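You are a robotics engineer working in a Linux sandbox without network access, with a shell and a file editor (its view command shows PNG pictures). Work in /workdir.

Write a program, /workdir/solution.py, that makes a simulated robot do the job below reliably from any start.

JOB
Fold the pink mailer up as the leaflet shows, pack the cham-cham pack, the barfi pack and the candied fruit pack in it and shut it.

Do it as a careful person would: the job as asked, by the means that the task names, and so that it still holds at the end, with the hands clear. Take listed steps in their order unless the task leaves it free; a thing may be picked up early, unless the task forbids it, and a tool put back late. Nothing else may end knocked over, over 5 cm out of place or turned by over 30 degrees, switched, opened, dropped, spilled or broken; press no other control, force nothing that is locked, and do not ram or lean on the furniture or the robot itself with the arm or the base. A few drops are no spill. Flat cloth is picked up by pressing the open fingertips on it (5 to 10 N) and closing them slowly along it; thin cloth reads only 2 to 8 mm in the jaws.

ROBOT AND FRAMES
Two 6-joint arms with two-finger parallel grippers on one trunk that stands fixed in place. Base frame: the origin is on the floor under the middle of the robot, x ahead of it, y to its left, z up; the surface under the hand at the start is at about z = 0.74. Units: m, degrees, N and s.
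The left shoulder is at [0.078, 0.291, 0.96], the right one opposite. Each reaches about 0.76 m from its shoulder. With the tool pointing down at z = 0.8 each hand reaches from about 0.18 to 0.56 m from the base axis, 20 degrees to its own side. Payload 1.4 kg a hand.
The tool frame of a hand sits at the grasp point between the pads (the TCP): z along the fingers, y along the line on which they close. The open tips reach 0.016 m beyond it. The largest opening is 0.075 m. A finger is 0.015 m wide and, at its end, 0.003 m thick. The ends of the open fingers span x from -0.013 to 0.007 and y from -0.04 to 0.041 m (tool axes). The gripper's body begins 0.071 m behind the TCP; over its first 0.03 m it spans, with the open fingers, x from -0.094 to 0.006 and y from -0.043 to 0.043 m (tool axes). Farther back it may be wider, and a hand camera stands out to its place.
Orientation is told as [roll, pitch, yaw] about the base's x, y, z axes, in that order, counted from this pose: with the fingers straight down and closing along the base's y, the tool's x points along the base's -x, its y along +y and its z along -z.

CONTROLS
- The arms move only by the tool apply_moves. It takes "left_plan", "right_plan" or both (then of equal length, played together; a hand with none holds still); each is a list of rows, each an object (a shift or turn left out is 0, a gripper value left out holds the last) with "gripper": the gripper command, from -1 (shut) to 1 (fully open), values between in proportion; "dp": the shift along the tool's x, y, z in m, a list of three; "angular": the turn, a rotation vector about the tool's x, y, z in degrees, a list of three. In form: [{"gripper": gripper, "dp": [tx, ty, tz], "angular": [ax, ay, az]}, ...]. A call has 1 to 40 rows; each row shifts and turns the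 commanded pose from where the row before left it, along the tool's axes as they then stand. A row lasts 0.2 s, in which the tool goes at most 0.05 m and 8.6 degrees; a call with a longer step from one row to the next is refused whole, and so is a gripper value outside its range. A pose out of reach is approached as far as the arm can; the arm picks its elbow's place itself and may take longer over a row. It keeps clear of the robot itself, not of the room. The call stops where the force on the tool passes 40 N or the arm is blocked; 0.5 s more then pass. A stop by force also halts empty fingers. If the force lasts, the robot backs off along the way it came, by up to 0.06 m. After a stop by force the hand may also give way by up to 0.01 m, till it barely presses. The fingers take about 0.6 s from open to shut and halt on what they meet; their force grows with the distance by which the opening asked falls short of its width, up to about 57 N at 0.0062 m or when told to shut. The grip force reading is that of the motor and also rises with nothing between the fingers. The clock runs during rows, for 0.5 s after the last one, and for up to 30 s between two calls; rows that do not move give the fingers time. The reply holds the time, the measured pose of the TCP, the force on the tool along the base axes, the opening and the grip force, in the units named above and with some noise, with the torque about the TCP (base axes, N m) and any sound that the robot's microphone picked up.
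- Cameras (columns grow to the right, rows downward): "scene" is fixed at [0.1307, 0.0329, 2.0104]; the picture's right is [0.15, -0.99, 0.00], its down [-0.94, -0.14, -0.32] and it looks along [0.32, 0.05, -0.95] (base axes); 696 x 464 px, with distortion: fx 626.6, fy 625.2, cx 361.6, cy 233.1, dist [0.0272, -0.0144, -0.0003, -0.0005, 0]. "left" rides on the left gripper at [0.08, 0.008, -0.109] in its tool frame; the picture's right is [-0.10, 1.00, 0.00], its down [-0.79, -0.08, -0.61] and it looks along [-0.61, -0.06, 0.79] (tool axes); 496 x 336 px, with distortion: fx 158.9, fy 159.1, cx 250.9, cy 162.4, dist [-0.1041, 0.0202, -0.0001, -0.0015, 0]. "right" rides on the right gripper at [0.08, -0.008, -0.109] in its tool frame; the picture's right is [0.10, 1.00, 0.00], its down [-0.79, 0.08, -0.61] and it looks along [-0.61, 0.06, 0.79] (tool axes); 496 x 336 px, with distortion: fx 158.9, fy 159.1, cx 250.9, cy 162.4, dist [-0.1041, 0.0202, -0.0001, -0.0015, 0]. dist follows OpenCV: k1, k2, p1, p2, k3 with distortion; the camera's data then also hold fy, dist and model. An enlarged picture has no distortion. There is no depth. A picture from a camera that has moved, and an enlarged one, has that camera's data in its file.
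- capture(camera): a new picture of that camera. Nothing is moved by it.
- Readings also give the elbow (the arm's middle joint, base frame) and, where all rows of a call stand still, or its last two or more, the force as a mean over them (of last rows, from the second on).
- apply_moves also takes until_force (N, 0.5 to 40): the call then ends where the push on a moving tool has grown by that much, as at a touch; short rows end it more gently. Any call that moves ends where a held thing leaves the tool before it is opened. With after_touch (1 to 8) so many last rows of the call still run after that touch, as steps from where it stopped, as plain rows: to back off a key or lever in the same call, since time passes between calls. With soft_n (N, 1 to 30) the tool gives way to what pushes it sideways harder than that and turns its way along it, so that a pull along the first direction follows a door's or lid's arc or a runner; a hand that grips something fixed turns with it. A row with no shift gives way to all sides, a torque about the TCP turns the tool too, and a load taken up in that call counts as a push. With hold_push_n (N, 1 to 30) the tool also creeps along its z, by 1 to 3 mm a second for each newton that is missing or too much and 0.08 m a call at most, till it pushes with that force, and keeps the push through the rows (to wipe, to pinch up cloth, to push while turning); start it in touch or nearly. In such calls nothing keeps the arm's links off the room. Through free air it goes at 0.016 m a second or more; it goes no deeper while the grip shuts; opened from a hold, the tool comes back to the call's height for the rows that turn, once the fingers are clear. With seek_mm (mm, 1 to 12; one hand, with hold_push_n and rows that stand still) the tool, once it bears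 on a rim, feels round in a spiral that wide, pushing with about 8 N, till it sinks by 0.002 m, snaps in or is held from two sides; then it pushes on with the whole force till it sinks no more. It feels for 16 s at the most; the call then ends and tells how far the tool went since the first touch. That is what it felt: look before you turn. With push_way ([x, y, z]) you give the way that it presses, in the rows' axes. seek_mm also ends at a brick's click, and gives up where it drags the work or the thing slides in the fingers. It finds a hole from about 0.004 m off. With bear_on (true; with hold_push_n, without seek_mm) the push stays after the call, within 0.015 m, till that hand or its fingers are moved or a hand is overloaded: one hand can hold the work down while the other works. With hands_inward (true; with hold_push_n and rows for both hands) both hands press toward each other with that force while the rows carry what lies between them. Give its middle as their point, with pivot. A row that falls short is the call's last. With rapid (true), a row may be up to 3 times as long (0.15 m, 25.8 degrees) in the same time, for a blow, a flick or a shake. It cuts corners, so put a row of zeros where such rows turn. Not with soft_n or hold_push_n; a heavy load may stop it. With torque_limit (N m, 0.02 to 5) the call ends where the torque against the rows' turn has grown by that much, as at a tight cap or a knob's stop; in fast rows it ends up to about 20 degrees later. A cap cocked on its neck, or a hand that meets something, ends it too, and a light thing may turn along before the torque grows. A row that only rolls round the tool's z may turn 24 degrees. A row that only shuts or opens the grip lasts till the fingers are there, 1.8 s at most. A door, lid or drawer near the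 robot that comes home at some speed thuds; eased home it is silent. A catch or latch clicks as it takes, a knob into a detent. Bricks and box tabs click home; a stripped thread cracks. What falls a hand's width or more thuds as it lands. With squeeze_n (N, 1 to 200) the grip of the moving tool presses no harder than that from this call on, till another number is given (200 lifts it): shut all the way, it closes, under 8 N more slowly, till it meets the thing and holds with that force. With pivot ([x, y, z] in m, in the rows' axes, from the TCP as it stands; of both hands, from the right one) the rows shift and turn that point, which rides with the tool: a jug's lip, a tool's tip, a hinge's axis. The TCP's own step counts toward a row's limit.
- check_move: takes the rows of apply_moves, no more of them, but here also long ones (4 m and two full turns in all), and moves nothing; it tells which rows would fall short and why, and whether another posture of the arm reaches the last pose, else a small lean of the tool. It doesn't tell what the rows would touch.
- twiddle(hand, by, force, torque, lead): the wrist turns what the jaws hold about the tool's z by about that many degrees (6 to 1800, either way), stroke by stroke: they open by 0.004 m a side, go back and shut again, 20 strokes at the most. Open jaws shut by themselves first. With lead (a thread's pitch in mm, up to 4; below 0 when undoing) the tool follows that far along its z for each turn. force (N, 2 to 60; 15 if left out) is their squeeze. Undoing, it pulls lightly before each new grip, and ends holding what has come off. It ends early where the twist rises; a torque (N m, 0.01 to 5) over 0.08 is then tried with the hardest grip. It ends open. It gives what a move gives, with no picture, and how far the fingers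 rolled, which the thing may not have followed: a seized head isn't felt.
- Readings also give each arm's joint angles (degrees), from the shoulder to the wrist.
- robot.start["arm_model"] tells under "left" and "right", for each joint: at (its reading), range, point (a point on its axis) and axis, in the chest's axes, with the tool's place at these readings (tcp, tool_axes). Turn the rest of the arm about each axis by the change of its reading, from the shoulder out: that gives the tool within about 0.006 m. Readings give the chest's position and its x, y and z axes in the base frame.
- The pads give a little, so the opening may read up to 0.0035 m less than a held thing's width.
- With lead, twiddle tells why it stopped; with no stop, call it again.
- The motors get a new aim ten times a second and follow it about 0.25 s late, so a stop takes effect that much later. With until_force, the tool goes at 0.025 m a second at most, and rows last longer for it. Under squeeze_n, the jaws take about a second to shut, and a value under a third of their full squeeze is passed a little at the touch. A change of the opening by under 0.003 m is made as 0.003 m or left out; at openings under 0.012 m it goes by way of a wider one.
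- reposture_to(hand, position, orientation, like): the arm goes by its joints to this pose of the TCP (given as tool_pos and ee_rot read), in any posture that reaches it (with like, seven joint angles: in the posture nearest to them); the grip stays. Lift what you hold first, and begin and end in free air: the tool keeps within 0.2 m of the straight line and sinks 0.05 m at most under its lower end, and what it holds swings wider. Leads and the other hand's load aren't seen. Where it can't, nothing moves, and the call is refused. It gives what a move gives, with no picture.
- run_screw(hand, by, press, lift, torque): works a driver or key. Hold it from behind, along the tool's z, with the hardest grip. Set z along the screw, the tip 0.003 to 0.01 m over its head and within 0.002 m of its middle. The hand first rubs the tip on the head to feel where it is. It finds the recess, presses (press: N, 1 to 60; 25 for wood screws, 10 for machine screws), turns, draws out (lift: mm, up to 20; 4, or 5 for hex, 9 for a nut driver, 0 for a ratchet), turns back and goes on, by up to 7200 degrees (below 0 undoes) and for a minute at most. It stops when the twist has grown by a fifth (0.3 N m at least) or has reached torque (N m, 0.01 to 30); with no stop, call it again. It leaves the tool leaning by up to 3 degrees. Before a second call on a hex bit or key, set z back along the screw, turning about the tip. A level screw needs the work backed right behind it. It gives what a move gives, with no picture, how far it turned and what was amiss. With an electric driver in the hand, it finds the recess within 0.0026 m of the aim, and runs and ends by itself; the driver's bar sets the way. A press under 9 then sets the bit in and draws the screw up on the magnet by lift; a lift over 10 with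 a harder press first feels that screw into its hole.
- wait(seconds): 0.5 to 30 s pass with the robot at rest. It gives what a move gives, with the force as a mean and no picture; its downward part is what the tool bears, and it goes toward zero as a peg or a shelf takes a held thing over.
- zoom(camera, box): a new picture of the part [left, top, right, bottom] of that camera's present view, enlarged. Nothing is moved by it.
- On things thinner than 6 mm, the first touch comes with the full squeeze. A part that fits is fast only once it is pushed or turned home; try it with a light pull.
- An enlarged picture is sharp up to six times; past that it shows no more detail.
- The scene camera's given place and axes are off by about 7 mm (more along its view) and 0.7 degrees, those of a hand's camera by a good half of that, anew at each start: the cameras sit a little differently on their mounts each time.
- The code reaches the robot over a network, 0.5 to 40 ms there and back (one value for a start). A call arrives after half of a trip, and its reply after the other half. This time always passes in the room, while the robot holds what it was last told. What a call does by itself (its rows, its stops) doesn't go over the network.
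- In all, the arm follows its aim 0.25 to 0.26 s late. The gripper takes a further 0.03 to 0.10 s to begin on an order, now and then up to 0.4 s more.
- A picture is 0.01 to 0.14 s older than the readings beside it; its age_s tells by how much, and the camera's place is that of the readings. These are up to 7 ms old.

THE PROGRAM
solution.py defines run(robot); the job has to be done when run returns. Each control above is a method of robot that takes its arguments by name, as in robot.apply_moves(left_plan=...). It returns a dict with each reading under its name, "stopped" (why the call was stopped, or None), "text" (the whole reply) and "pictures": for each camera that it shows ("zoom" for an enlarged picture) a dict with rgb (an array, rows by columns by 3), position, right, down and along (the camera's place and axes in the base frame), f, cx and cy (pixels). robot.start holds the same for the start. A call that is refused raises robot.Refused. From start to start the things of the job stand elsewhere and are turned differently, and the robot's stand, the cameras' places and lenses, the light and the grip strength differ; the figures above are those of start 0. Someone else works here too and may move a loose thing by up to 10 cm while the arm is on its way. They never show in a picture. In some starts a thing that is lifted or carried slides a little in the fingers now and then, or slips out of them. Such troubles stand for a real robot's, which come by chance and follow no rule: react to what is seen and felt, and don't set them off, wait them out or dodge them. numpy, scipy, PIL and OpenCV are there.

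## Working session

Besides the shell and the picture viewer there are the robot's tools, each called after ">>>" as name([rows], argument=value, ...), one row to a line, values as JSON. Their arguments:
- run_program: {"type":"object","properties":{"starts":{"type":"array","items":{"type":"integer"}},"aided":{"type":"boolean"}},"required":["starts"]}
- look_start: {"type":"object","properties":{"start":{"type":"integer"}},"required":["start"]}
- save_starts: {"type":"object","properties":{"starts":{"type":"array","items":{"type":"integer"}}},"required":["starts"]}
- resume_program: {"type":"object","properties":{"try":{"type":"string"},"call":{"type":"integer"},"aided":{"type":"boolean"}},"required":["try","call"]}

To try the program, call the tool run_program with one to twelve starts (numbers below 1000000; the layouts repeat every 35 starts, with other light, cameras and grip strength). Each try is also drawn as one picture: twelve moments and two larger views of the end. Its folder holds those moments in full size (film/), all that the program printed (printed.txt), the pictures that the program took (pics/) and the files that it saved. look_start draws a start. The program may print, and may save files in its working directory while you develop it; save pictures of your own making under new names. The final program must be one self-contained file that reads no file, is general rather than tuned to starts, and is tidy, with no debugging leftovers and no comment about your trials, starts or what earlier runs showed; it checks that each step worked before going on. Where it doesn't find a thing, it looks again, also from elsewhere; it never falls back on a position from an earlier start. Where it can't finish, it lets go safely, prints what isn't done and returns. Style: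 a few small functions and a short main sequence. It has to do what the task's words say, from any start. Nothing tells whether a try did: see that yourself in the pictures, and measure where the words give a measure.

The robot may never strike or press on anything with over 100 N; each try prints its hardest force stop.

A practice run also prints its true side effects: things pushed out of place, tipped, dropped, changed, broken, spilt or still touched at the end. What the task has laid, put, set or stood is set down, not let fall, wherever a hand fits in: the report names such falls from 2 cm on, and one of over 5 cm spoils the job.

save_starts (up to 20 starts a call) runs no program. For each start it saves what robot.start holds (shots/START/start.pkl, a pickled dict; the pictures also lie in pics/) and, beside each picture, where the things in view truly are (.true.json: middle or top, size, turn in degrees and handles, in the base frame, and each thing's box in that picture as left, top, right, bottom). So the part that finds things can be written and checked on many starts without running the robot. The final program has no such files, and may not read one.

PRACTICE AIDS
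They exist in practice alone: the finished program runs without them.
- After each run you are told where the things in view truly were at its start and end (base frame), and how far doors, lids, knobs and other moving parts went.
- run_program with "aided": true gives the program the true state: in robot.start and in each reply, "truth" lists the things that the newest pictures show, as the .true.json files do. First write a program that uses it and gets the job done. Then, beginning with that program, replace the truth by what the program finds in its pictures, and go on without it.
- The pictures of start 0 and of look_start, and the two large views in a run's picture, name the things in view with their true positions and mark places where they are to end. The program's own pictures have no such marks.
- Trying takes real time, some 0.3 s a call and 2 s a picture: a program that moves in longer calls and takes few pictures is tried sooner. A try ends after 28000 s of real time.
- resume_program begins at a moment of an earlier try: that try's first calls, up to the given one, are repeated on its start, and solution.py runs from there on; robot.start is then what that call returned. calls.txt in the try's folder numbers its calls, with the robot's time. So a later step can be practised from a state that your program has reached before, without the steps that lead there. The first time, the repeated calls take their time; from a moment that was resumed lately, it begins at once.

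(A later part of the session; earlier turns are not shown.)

```bash
cd /workdir; wc -l src/*; cat src/h_lid.py; cat tools/build.sh; cat dev/x.py
```

```text
  402 src/a_core.py
  137 src/b_model.py
  152 src/c_sight.py
  132 src/d_calib.py
  198 src/e_work.py
  241 src/f_packs.py
  368 src/g_fold.py
  175 src/h_lid.py
 1805 total


# ---------------------------------------------------------------- the lid

LID_SITE = on_table(462, -10, -89)
WEDGE = (  # the lid's and the flap's angle, the fingertips' distances from their crease, the load along v and z
    (16, 112, 42, 22, (-1.2, -3.5)), (22, 112, 42, 24, (-2, -4)), (30, 112, 41, 26, (-1.8, -4)), (42, 118, 40, 28, (-1.2, -4.2)),
    (54, 118, 40, 28, (-1, -4.2)), (62, 118, 38, 30, (-1, -4.2)), (70, 112, 33, 36, (-1, -4.2)))


def on_wing(box, s, angle, back=0):
    return box.bent({("wing", s): angle}).panel(("wing", s)) @ aim([s * 108, 167, 1.5], [-s, -0.8, 0], -Y) @ pose(-back * Z)


def across_wing(box, s, u, front, opening):
    """Station with the jaws across a wing's crease, one finger in front of the wing and one behind the lid."""
    return box.frame @ aim([s * u, front + opening / 2, 116], [-s, 0, -0.8], -Z), (), opening


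def crease_wings(work):
    """Grip both wings, carry the mailer out by them, swing each past square, then pinch both flat onto the lid."""
    rig, box = work.rig, work.box
    there = Box(LID_SITE, box.angles)
    sides = {hand: -hand.side for hand in rig.hands}

    def both(stations, **options):
        rig.move({hand: stations(s) for hand, s in sides.items()}, **options)

    start = {s: box.angles["wing", s] for s in (1, -1)}
    rig.travel({hand: on_wing(box, s, start[s], 50) for hand, s in sides.items()}, grip=dict.fromkeys(sides, 40))
    take_card(rig, {hand: on_wing(box, s, start[s]) for hand, s in sides.items()})
    both(lambda s: [on_wing(Box(blend(box.frame, there.frame, share), box.angles), s, start[s] + share * (80 - start[s]))
                    for share in np.linspace(0, 1, 9)[1:]], step=10, rest=2)
    work.box = there
    for swings in ((0, 14, 28), (14, 0, -14, -28)):
        both(lambda s: [on_wing(there, s, 90 + s * swing) for swing in swings], step=12, rest=1)
        rig.robot.wait(seconds=7)
    both(lambda s: [on_wing(there, s, angle) for angle in (80 - 15 * s, 70)], step=15)
    rig.grip(dict.fromkeys(sides, 24), rest=2)
    both(lambda s: [on_wing(there, s, 70, 35), pose(there.way(s * 35 * X)) @ on_wing(there, s, 60, 35),
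                    across_wing(there, s, 120, 20, 38)], rest=1)
    both(lambda s: [across_wing(there, s, *at) for at in ((92, 20, 38), (76, 20, 38), (62, 21, 36), (50, 24, 32))], step=6, rest=1)
    both(lambda s: across_wing(there, s, 48, 45, 9), step=4, rest=7)
    both(lambda s: [across_wing(there, s, *at) for at in ((50, 24, 32), (76, 20, 38), (130, 20, 38))], step=10)


def fold_wings(work):
    """Crease the lid's wings so that they stand square to it."""
    for _ in range(3):
        work.perform({("wing", 1): 93, ("wing", -1): 93, "lid": 0}, crease_wings)
        if min(work.box.angles["wing", s] for s in (1, -1)) > 78:
            return
    raise Failed("the lid's wings do not stay folded")


def on_flap(box, angle, back=0):
    return box.bent({"flap": angle}).panel("flap") @ aim([51, 240, 1.5], [-slope(70), -1, 0], Y) @ pose(-back * Z)


def astride(box, middle, pitch, opening, load):
    """Station with the jaws across the lid's front edge; their middle and the load are given along v and z."""
    return box.frame @ pose([12, *middle], rot(pitch * X) @ aim(Z, [-slope(42), 0, -1], X)[:3, :3]), box.way([0, *load]), opening


def crease_flap(work):
    """Grip the flap from the side and bend it square; it springs back by almost half."""
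    rig, box, hand = work.rig, work.box, work.rig.right
    there, start = Box(LID_SITE, box.angles), box.angles["flap"]
    rig.travel({hand: pose(box.way(15 * X)) @ on_flap(box, start + 8, 45)}, grip={hand: 44})
    take_card(rig, {hand: [on_flap(box, start + 4, 35), on_flap(box, start)]})
    rig.move({hand: on_flap(there, start)}, step=10)
    work.box = there
    rig.move({hand: [(on_flap(there, angle), -5 * Z) for angle in np.linspace(start, 96, 6)]}, step=8, rest=2)
    rig.robot.wait(seconds=7)
    rig.move({hand: [on_flap(there, 80), on_flap(there, 60)]}, step=12)
    rig.grip({hand: 24}, rest=2)
    rig.move({hand: on_flap(there, 60, 70)})


def fold_flap(work):
    """Crease the tuck flap."""
    for _ in range(3):
        work.perform({"flap": 56, "lid": 0}, crease_flap)
        if work.box.angles["flap"] > 40:
            return
    raise Failed("the flap does not stay folded")


def lead_flap(work):
    """With the lid's edge wedged in the jaws, see to it that the flap has gone in behind the front wall.

    Where it has caught on the wall, the lid is eased back and the flap wedged farther in.
    """
    rig, hand = work.rig, work.rig.right
    for _ in range(4):
        guess = work.box.bent({"lid": 70, "flap": 114})
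        box = work.box = fit_box([rig.view(rig.left)], guess, ["lid"], work.others | work.brink)[0]
        if box.angles["lid"] > 66:
            return
        wedge, caught = hand.tips(), (hand.tips() - hand.tips(hand.goal))[2, 3] > 7

        def swung(lid, force):
            return turn_about(box.at([0, 51.5, 58]), box.way((lid - box.angles["lid"]) * X)) @ wedge, box.way([0, -force / 4, -force])

        if caught:
            rig.move({hand: swung(46, 2)}, step=5, rest=1)
            rig.grip({hand: hand.opening - 4})
        rig.move({hand: [swung(lid, 3.5) for lid in (58, 65, 71) if caught or lid > box.angles["lid"]]}, step=4, rest=1)
    raise Failed("the flap does not go in")


def tuck_in(work):
    """Push the flap past square with the front fingertip, wedge it against the lid and lead it in behind the front wall."""
    rig, hand = work.rig, work.rig.right

    def spot(lid, flap, name, along):
        return work.box.bent({"lid": lid, "flap": flap}).local([0, along, 0], name)[1:]

    def pushing(lid, flap, force):
        return astride(work.box, spot(lid, flap, "flap", 250) + [24, 3], 0, 48, (0, -force))

    def wedging(lid, flap, on_flap_at, on_lid_at, load):
        front, back = spot(lid, flap, "flap", 209 + on_flap_at), spot(lid, flap, "lid", 209 - on_lid_at)
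        pitch = np.degrees(np.arctan2(*(back - front)[::-1]))
        return astride(work.box, (front + back) / 2, pitch, np.linalg.norm(back - front), load)

    def pressing(lid, pitch, opening, force):
        return astride(work.box, polar(spot(lid, 90, "lid", 172.5), -opening / 2, pitch), pitch, opening, (-1, -force))

    above = raised(pushing(0, 55, 0)[0], 24)
    rig.travel({hand: [pose(work.box.way([110, -20, 10])) @ above, above], rig.left: lookouts(rig.left, work.box)[0]}, grip={hand: 48})
    rig.move({hand: raised(above, -12)}, step=4, rest=2)
    rig.move({hand: [pushing(*at) for at in ((0, 58, 0), (6, 75, 1.8), (10, 90, 3.5), (11, 102, 3.5), (12, 112, 3))]}, step=5, rest=1)
    rig.move({hand: [wedging(*at) for at in WEDGE]}, step=5, rest=1)
    lead_flap(work)
    rig.move({hand: [pressing(*at) for at in ((72, 12, 46, 5), (74, -12, 48, 5.5), (82, -12, 48, 6), (90, -12, 48, 9))]},
             step=5, rest=3)
    rig.back_off([hand], up=60)


def press_lid(work):
    """Press the lid home near its front edge."""
    rig, hand = work.rig, work.rig.right
    spot = lowest(lean(work.box.frame, [8, -28, 61], 1, 22, 0, X))
    rig.travel({hand: [over(spot, 140), raised(spot, 45)]}, grip={hand: 0})
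    rig.move({hand: [(spot, -2 * Z), (spot, -10 * Z)]}, step=6, rest=10)
    rig.back_off([hand], up=50)


def shut_lid(work):
    """Shut the lid with its wings and flap inside the walls."""
    for _ in range(5):
        work.attempt(tuck_in if work.box.angles["lid"] < 66 else press_lid)
        work.box = work.box.bent({("wing", 1): 92, ("wing", -1): 92})
        work.look({"lid": 88, "flap": 88})
        if work.box.angles["lid"] > 86:
            return
    raise Failed("the lid does not stay shut")


# ---------------------------------------------------------------- the job

STEPS = [make_room, fold_front, fold_ears, fold_right_side, fold_left_side, pack_all, fold_wings, fold_flap, shut_lid]


def run(robot):
    rig, steps = Rig(robot), list(STEPS)
    try:
        work = Work(rig)
        while steps:
            steps[0](work)
            steps.pop(0)
    except (Failed, robot.Refused) as error:
        release(rig)
        print(f"Stopped: {error}. Not done:", ", ".join(step.__name__.replace("_", " ") for step in steps))
#!/bin/bash
# build.sh <exp files>: dev build
cd /workdir; cat src/*.py dev/hooks.py "$@" > solution.py; python3 -m py_compile solution.py
RESUME, UNTIL = ('081_start66','fold_right_side'), 'pack_all'
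```

```bash
cd /workdir; cat src/a_core.py
```

```text
"""Fold the pink mailer, pack the three packs in it and shut it.

Lengths are in millimetres and angles in degrees. A pose is a 4 x 4 matrix. The mailer's own frame has its
origin under the middle of its floor, u along the long side, v toward the lid and z up.
"""
import re
from operator import itemgetter

import cv2
import numpy as np
from scipy.optimize import least_squares
from scipy.spatial.transform import Rotation

TABLE = 740.0
CARD = 3.0
TIP = 16.0
JOINTS = [0, 1, 3, 4, 5, 6]
SAG = np.array([0, 0.05, 0.3, 0.1, 0, 0])
SLACK = 10
STIFFNESS = np.array([80, 80, 80, 10, 10, 10])
X, Y, Z = np.eye(3)


class Failed(Exception):
    """A step did not work out."""


# ---------------------------------------------------------------- poses

def rot(vector):
    return cv2.Rodrigues(np.radians(np.asarray(vector, float)))[0]


def rot_vector(matrix):
    return np.degrees(Rotation.from_matrix(matrix[:3, :3]).as_rotvec())


def pose(position=(0, 0, 0), rotation=np.eye(3)):
    result = np.eye(4)
    result[:3, :3], result[:3, 3] = rotation, position
    return result


def turn_about(point, vector):
    rotation = rot(vector)
    return pose(point - rotation @ point, rotation)


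def nudge(six):
    return pose(six[:3], rot(six[3:]))


def inverse(frame):
    return pose(-frame[:3, :3].T @ frame[:3, 3], frame[:3, :3].T)


def place(frame, points):
    return np.asarray(points, float) @ frame[:3, :3].T + frame[:3, 3]


def unit(vector):
    vector = np.asarray(vector, float)
    return vector / (np.linalg.norm(vector, axis=-1, keepdims=True) + 1e-12)


def blend(a, b, share):
    return pose(a[:3, 3] + share * (b[:3, 3] - a[:3, 3]),
                rot(share * rot_vector(b[:3, :3] @ a[:3, :3].T)) @ a[:3, :3])


def aim(position, fingers, camera):
    """Pose of the fingertips with the fingers along one direction and the camera's stick toward another."""
    z = unit(fingers)
    y = unit(np.cross(z, camera))
    return pose(position, np.column_stack([np.cross(y, z), y, z]))


def raised(target, height):
    return pose(height * Z) @ target


def polar(centre, radius, angle):
    return np.add(centre, radius * np.array([np.cos(np.radians(angle)), np.sin(np.radians(angle))]))


def slope(angle):
    return np.tan(np.radians(angle))


def wrap(angle):
    return (angle + 180) % 360 - 180


def gap(a, b):
    return np.linalg.norm(a[:3, 3] - b[:3, 3]), np.linalg.norm(rot_vector(a[:3, :3] @ b[:3, :3].T))


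# ---------------------------------------------------------------- arms

class Hand:
    """One arm: its kinematics, its calibration and what it was last told."""

    def __init__(self, start, name):
        model = start["arm_model"][name]
        chest = np.array(start["chest position"])
        self.name, self.side = name, 1 if name == "left" else -1
        self.zero, self.range = np.array(model["at"])[JOINTS], np.array(model["range"])[JOINTS]
        self.range[2, 0] = 18
        self.points = 1000 * (np.array(model["point"])[JOINTS] + chest)
        self.axes = unit(np.array(model["axis"])[JOINTS])
        self.tool = pose(1000 * (model["tcp"] + chest), Rotation.from_matrix(np.array(model["tool_axes"]).T).as_matrix())
        self.offsets, self.base = np.zeros(6), np.eye(4)
        self.lead, self.load, self.doubt, self.opening, self.gain = np.zeros(6), np.zeros(6), 0.5, 75.0, 1
        self.read(start)
        self.goal, self.command = self.q.copy(), self.reading
        self.mount = inverse(self.tips()) @ camera_pose(start["pictures"][name])

    def read(self, reply):
        rotation = Rotation.from_euler("xyz", reply[self.name + "_ee_rot"], degrees=True).as_matrix()
        self.reading = pose(1000 * np.array(reply[self.name + "_tool_pos"]), rotation @ np.diag([-1, 1, -1]))
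        self.q = self.solve(self.reading, np.array(reply[self.name + "_joint angles"])[JOINTS])[0]
        self.width = 1000 * reply[self.name + "_gripper_width"]

    def chain(self, q):
        """Tool pose, joint points and joint axes as the motors reckon them."""
        frame, points, axes = np.eye(4), [], []
        for point, axis, angle in zip(self.points, self.axes, q - self.zero):
            points.append(place(frame, point))
            axes.append(frame[:3, :3] @ axis)
            frame = frame @ turn_about(point, axis * angle)
        return frame @ self.tool, np.array(points), np.array(axes)

    def solve(self, target, q):
        """Joint angles for a tool pose, and by how much they miss it."""
        for _ in range(40):
            tool, points, axes = self.chain(q)
            error = np.r_[target[:3, 3] - tool[:3, 3], 2 * rot_vector(target[:3, :3] @ tool[:3, :3].T)]
            miss = np.linalg.norm(error)
            if miss < 0.03:
                break
            jacobian = np.vstack([np.radians(np.cross(axes, tool[:3, 3] - points)).T, 2 * axes.T])
            step = np.linalg.solve(jacobian.T @ jacobian + (0.005 + 0.02 * miss) * np.eye(6), jacobian.T @ error)
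            q = np.clip(q + step, *self.range.T)
        return q, miss

    def tips(self, q=None):
        """True pose of the point between the fingertips."""
        return self.base @ self.chain((self.q if q is None else q) + self.offsets)[0] @ pose(TIP * Z)

    def joints_for(self, tips, q):
        q, miss = self.solve(inverse(self.base) @ tips @ pose(-TIP * Z), q + self.offsets)
        return q - self.offsets, miss

    def posture_for(self, tips, slack=1):
        """Joint angles for a fingertip pose with the elbow up and the wrist the usual way round, or None."""
        best = (None, slack)
        for roll in (0, -85, 85):
            start = np.array([-20 * self.side, 35, 90, 20, 90, roll], float)
            best = min(best, self.joints_for(tips, start), key=itemgetter(1))
            if best[1] < 0.5:
                break
        return best[0]

    def reaches(self, *targets):
        """Whether the arm gets to all these poses with something to spare."""
        for target in targets:
            far = np.linalg.norm(place(target, [-44, 0, -185]) - self.points[1]) > 600
            q = None if far else self.posture_for(target)
            if q is None or q[2] < 25 or abs(q[3]) > 80 or abs(q[5]) > 108:
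                return False
        return True

    def route(self, *targets):
        """Fingertip poses along straight lines, turned on the way as the wrist's joints allow."""
        path, q = [], self.goal
        for target in targets:
            end = self.posture_for(target, SLACK)
            if end is None:
                raise Failed(f"the {self.name} hand cannot reach {target[:3, 3].round()}")
            for share in (0.25, 0.5, 0.75, 1):
                path.append(pose(blend(self.tips(q), target, share)[:3, 3], self.tips(q + share * (end - q))[:3, :3]))
            q = end
        return path

    def friction(self, q):
        """How far each joint trails its aim."""
        points = self.chain(q)[1]
        reach = np.linalg.norm((points[4] - points[0])[:2])
        return np.array([0.31, 0.25 + reach / 700, 0.42, 0.2, 0.48, 0.43])

    def give(self, q, load):
        """How far each joint gives way when the fingertips exert a force (N) and a torque (N m)."""
        tool, points, axes = self.chain(q)
        levers = np.cross(axes, place(tool, TIP * Z) - points) / 1000
        return np.degrees((levers @ load[:3] + axes @ load[3:]) / STIFFNESS)

    def commands(self, path):
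        """Tool poses to command so that the soft joints follow a path of fingertip poses, loads and openings."""
        result, q, lead = [], self.goal, self.lead
        for target, load, opening in path:
            new, miss = self.joints_for(target, q)
            if miss > SLACK:
                raise Failed(f"the {self.name} hand cannot reach {target[:3, 3].round()}")
            lead, q = np.clip(lead + (new - q) / 0.12, -1, 1), new
            aimed = np.clip(q + lead * self.friction(q) - SAG + self.give(q, load), *self.range.T)
            result.append((self.chain(aimed)[0], q, lead, load, opening))
        return result

    def resync(self):
        """After a move through free air, correct the record of the commanded pose by where the arm came to rest."""
        implied = self.chain(self.q + self.lead * self.friction(self.q) - SAG)[0]
        self.command = blend(self.command, implied, self.doubt)
        self.doubt = max(0.15, self.doubt / (1 + self.doubt))


def camera_pose(picture):
    axes = np.column_stack([picture["right"], picture["down"], picture["along"]])
    return pose(1000 * np.array(picture["position"]), Rotation.from_matrix(axes).as_matrix())


def row_between(a, b):
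    step = inverse(a) @ b
    return {"dp": (step[:3, 3] / 1000).tolist(), "angular": rot_vector(step).tolist()}


class Rig:
    """The robot with both hands."""

    def __init__(self, robot):
        self.robot = robot
        self.left, self.right = self.hands = Hand(robot.start, "left"), Hand(robot.start, "right")
        self.clicks = 0

    def move(self, plans, step=25.0, grip=None, rest=0, **options):
        """Lead hands through stations, at so many mm a row; plans maps a hand to a station or to a list of them.

        A station is a fingertip pose, or a tuple of such a pose, the load that the hand is to exert there and
        perhaps its opening.
        """
        def station(hand, target, load=(), opening=None):
            return target, np.r_[load, np.zeros(6)][:6], hand.opening if opening is None else opening

        for hand, opening in (grip or {}).items():
            hand.opening = opening
        plans = {h: [station(h, h.tips(h.goal), h.load)] + [station(h, *(s if isinstance(s, tuple) else [s]))
                                                            for s in (p if isinstance(p, list) else [p])]
                 for h, p in plans.items()}
        length = max(map(len, plans.values()))
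        plans = {h: p + p[-1:] * (length - len(p)) for h, p in plans.items()}
        paths = {h: [] for h in plans}
        for i in range(1, length):
            gaps = np.array([[*gap(p[i - 1][0], p[i][0]), np.linalg.norm(p[i][1] - p[i - 1][1])] for p in plans.values()])
            count = max(1, int(np.ceil((gaps / [step, min(7, step), 2.5]).max() - 0.01)))
            for hand, p in plans.items():
                (a, *from_a), (b, *to_b) = p[i - 1:i + 1]
                paths[hand] += [(blend(a, b, t), *(x + t * (y - x) for x, y in zip(from_a, to_b)))
                                for t in np.arange(1, count + 1) / count]
        self.play(self.in_short_rows({h: h.commands(p + p[-1:] * rest) for h, p in paths.items()}), **options)

    @staticmethod
    def in_short_rows(commands):
        rows = {hand: [] for hand in commands}
        last = {hand: hand.command for hand in commands}
        for steps in zip(*commands.values()):
            gaps = np.array([gap(last[hand], s[0]) for hand, s in zip(commands, steps)]).max(0)
            count = int(max(gaps[0] / 48, gaps[1] / 8.3)) + 1
            for hand, (target, *state) in zip(commands, steps):
                rows[hand] += [(blend(last[hand], target, (k + 1) / count), *state) for k in range(count)]
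                last[hand] = target
        return rows

    def play(self, rows, **options):
        """Send the rows, going on after those that fall a little short or after which a grip comes free."""
        while any(rows.values()):
            parts = {hand: steps[:40] for hand, steps in rows.items()}
            plans = {hand.name + "_plan": [dict(row_between(before, s[0]), gripper=s[-1] / 37.5 - 1)
                                           for before, s in zip([hand.command] + [s[0] for s in part], part)]
                     for hand, part in parts.items()}
            reply = self.robot.apply_moves(**plans, **options)
            self.clicks += "click" in reply["text"]
            stop = re.search(r"row (\d+)", reply["stopped"] or "")
            short = re.search(r"(\w+) hand out of reach.*?row (\d+).*?short by ([\d.]+) m and ([\d.]+) deg", reply["text"])
            played = max(1, int(stop[1] if stop else short[2] if short else 40))
            for hand, part in parts.items():
                before, now = ([(hand.command,)] + part[:played])[-2:]
                hand.command, hand.goal, hand.lead, hand.load, hand.opening = now
                if short and short[1] == hand.name:
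                    missing = np.array([1000 * float(short[3]), float(short[4])]) / np.maximum(gap(before[0], now[0]), 1)
                    hand.command, hand.doubt = blend(now[0], before[0], min(1, missing.max())), 1.0
            for hand in self.hands:
                hand.read(reply)
                if reply["stopped"]:
                    hand.command, hand.doubt = hand.reading, 1.0
            if reply["stopped"] and "left the tool" not in reply["stopped"] or short and float(short[3]) > 0.03:
                for hand in self.hands:
                    hand.goal, (hand.lead, hand.load) = hand.q, np.zeros((2, 6))
                raise Failed(reply["stopped"] or short[0])
            rows = {hand: steps[played:] for hand, steps in rows.items()}
            rows = self.in_short_rows(rows) if stop or short else rows

    def travel(self, targets, grip=None):
        """Take hands through free air to a pose, or through a list of them; the jaws open at once but close halfway."""
        plans = {}
        for hand, poses in targets.items():
            route, opening = hand.route(*(poses if isinstance(poses, list) else [poses])), (grip or {}).get(hand, hand.opening)
            plans[hand] = [(target, (), opening if i > 1 else max(opening, hand.opening)) for i, target in enumerate(route)]
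        self.move(plans, step=35, grip={hand: plan[0][2] for hand, plan in plans.items()}, rest=1)
        for hand in targets:
            hand.resync()

    def grip(self, openings, rest=3, **options):
        """Open or shut the jaws of hands where they are."""
        self.move({hand: (hand.tips(hand.goal), hand.load) for hand in openings}, grip=openings, rest=rest, **options)

    def back_off(self, hands, back=0, up=0):
        """Take the load off hands and draw them back along their fingers, then up."""
        starts = {hand: hand.tips(hand.goal) for hand in hands}
        self.move({hand: [start, start @ pose(-back * Z), raised(start @ pose(-back * Z), up)]
                   for hand, start in starts.items()}, step=15)

    def view(self, hand):
        """A new picture of a hand's camera."""
        return View(self.robot.capture(camera=hand.name)["pictures"][hand.name], hand)


# ---------------------------------------------------------------- pictures

def project(lens, frame, points):
    local = place(inverse(frame), points)
    x, y = (local[..., i] / np.maximum(local[..., 2], 1) for i in (0, 1))
    if "dist" in lens:
        k1, k2, p1, p2 = lens["dist"][:4]
        r = np.minimum(x * x + y * y, 5)
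        f = 1 + k1 * r + k2 * r * r
        x, y = x * f + 2 * p1 * x * y + p2 * (r + 2 * x * x), y * f + p1 * (r + 2 * y * y) + 2 * p2 * x * y
    return np.stack([lens["cx"] + lens["f"] * x, lens["cy"] + lens.get("fy", lens["f"]) * y], -1)


class View:
    """A picture of a hand's camera."""

    def __init__(self, picture, hand):
        self.hand, self.q = hand, hand.q
        self.lens = {key: value for key, value in picture.items() if key != "rgb"}
        self.image = cv2.GaussianBlur(np.asarray(picture["rgb"], np.float32)[..., :3], (0, 0), 0.6)

    @property
    def frame(self):
        """The camera's pose by the hand's present calibration."""
        return self.hand.tips(self.q) @ self.hand.mount

    def sample(self, pixels):
        """Colours at a grid of pixels; black outside the picture."""
        return cv2.remap(self.image, pixels.astype(np.float32), None, cv2.INTER_LINEAR) * np.float32(self.hand.gain)

    def colours(self, points):
        return self.sample(project(self.lens, self.frame, points))


def ramp(values, low, high):
    return np.clip((values - low) / (high - low), 0, 1)


def magenta(colours):
    return (colours[..., 0] + colours[..., 2]) / 2 - colours[..., 1]


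def pinkness(colours):
    return magenta(colours) / (colours.mean(-1) + 25)


def hsv(colours):
    return np.moveaxis(cv2.cvtColor(colours / 255, cv2.COLOR_RGB2HSV), -1, 0)


def in_sight(colours):
    """0 where a picture ends or shows the black and blue-grey robot, else 1."""
    hue, saturation, value = hsv(colours)
    brown = np.maximum(0, colours[..., 0] - colours[..., 2]) / 128
    return ramp(value + brown, 0.1, 0.2) * ~((abs(hue - 212) < 16) & (value < 0.5) & (saturation > 0.2))


def pink(colours):
    """1 for the mailer's colour, -1 for any other, 0 for no telling."""
    return (2 * ramp(pinkness(colours), 0.025, 0.125) - 1) * in_sight(colours)


def lilac(colours, lit):
    """1 for the mailer's colour where it is nearly as bright as lit, 0 for the maroon that it takes on in shade."""
    (red, green, blue), brightness = np.moveaxis(colours, -1, 0), colours.mean(-1)
    return ramp((blue - green - 0.2 * (red - green)) / (brightness + 25), 0.01, 0.05) * ramp(brightness / lit, 0.58, 0.72)


def tinted(low, high, least, slant, dimmest=0.1):
    """The same for a range of hues with a least saturation and value; in shade the hue falls as the saturation rises."""
    def evidence(colours):
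        hue, saturation, value = hsv(colours)
        hue, shade = (hue + 30) % 360 - 30, np.maximum(0, saturation - least - 0.18)
        share = ramp(hue + slant * shade, low - 4, low + 4) * ramp(hue + 35 * shade, high + 4, high - 4)
        share *= ramp(saturation, least - 0.07, least + 0.07) * ramp(value, dimmest - 0.05, dimmest + 0.05)
        return (2 * share - 1) * in_sight(colours)
    return evidence
```

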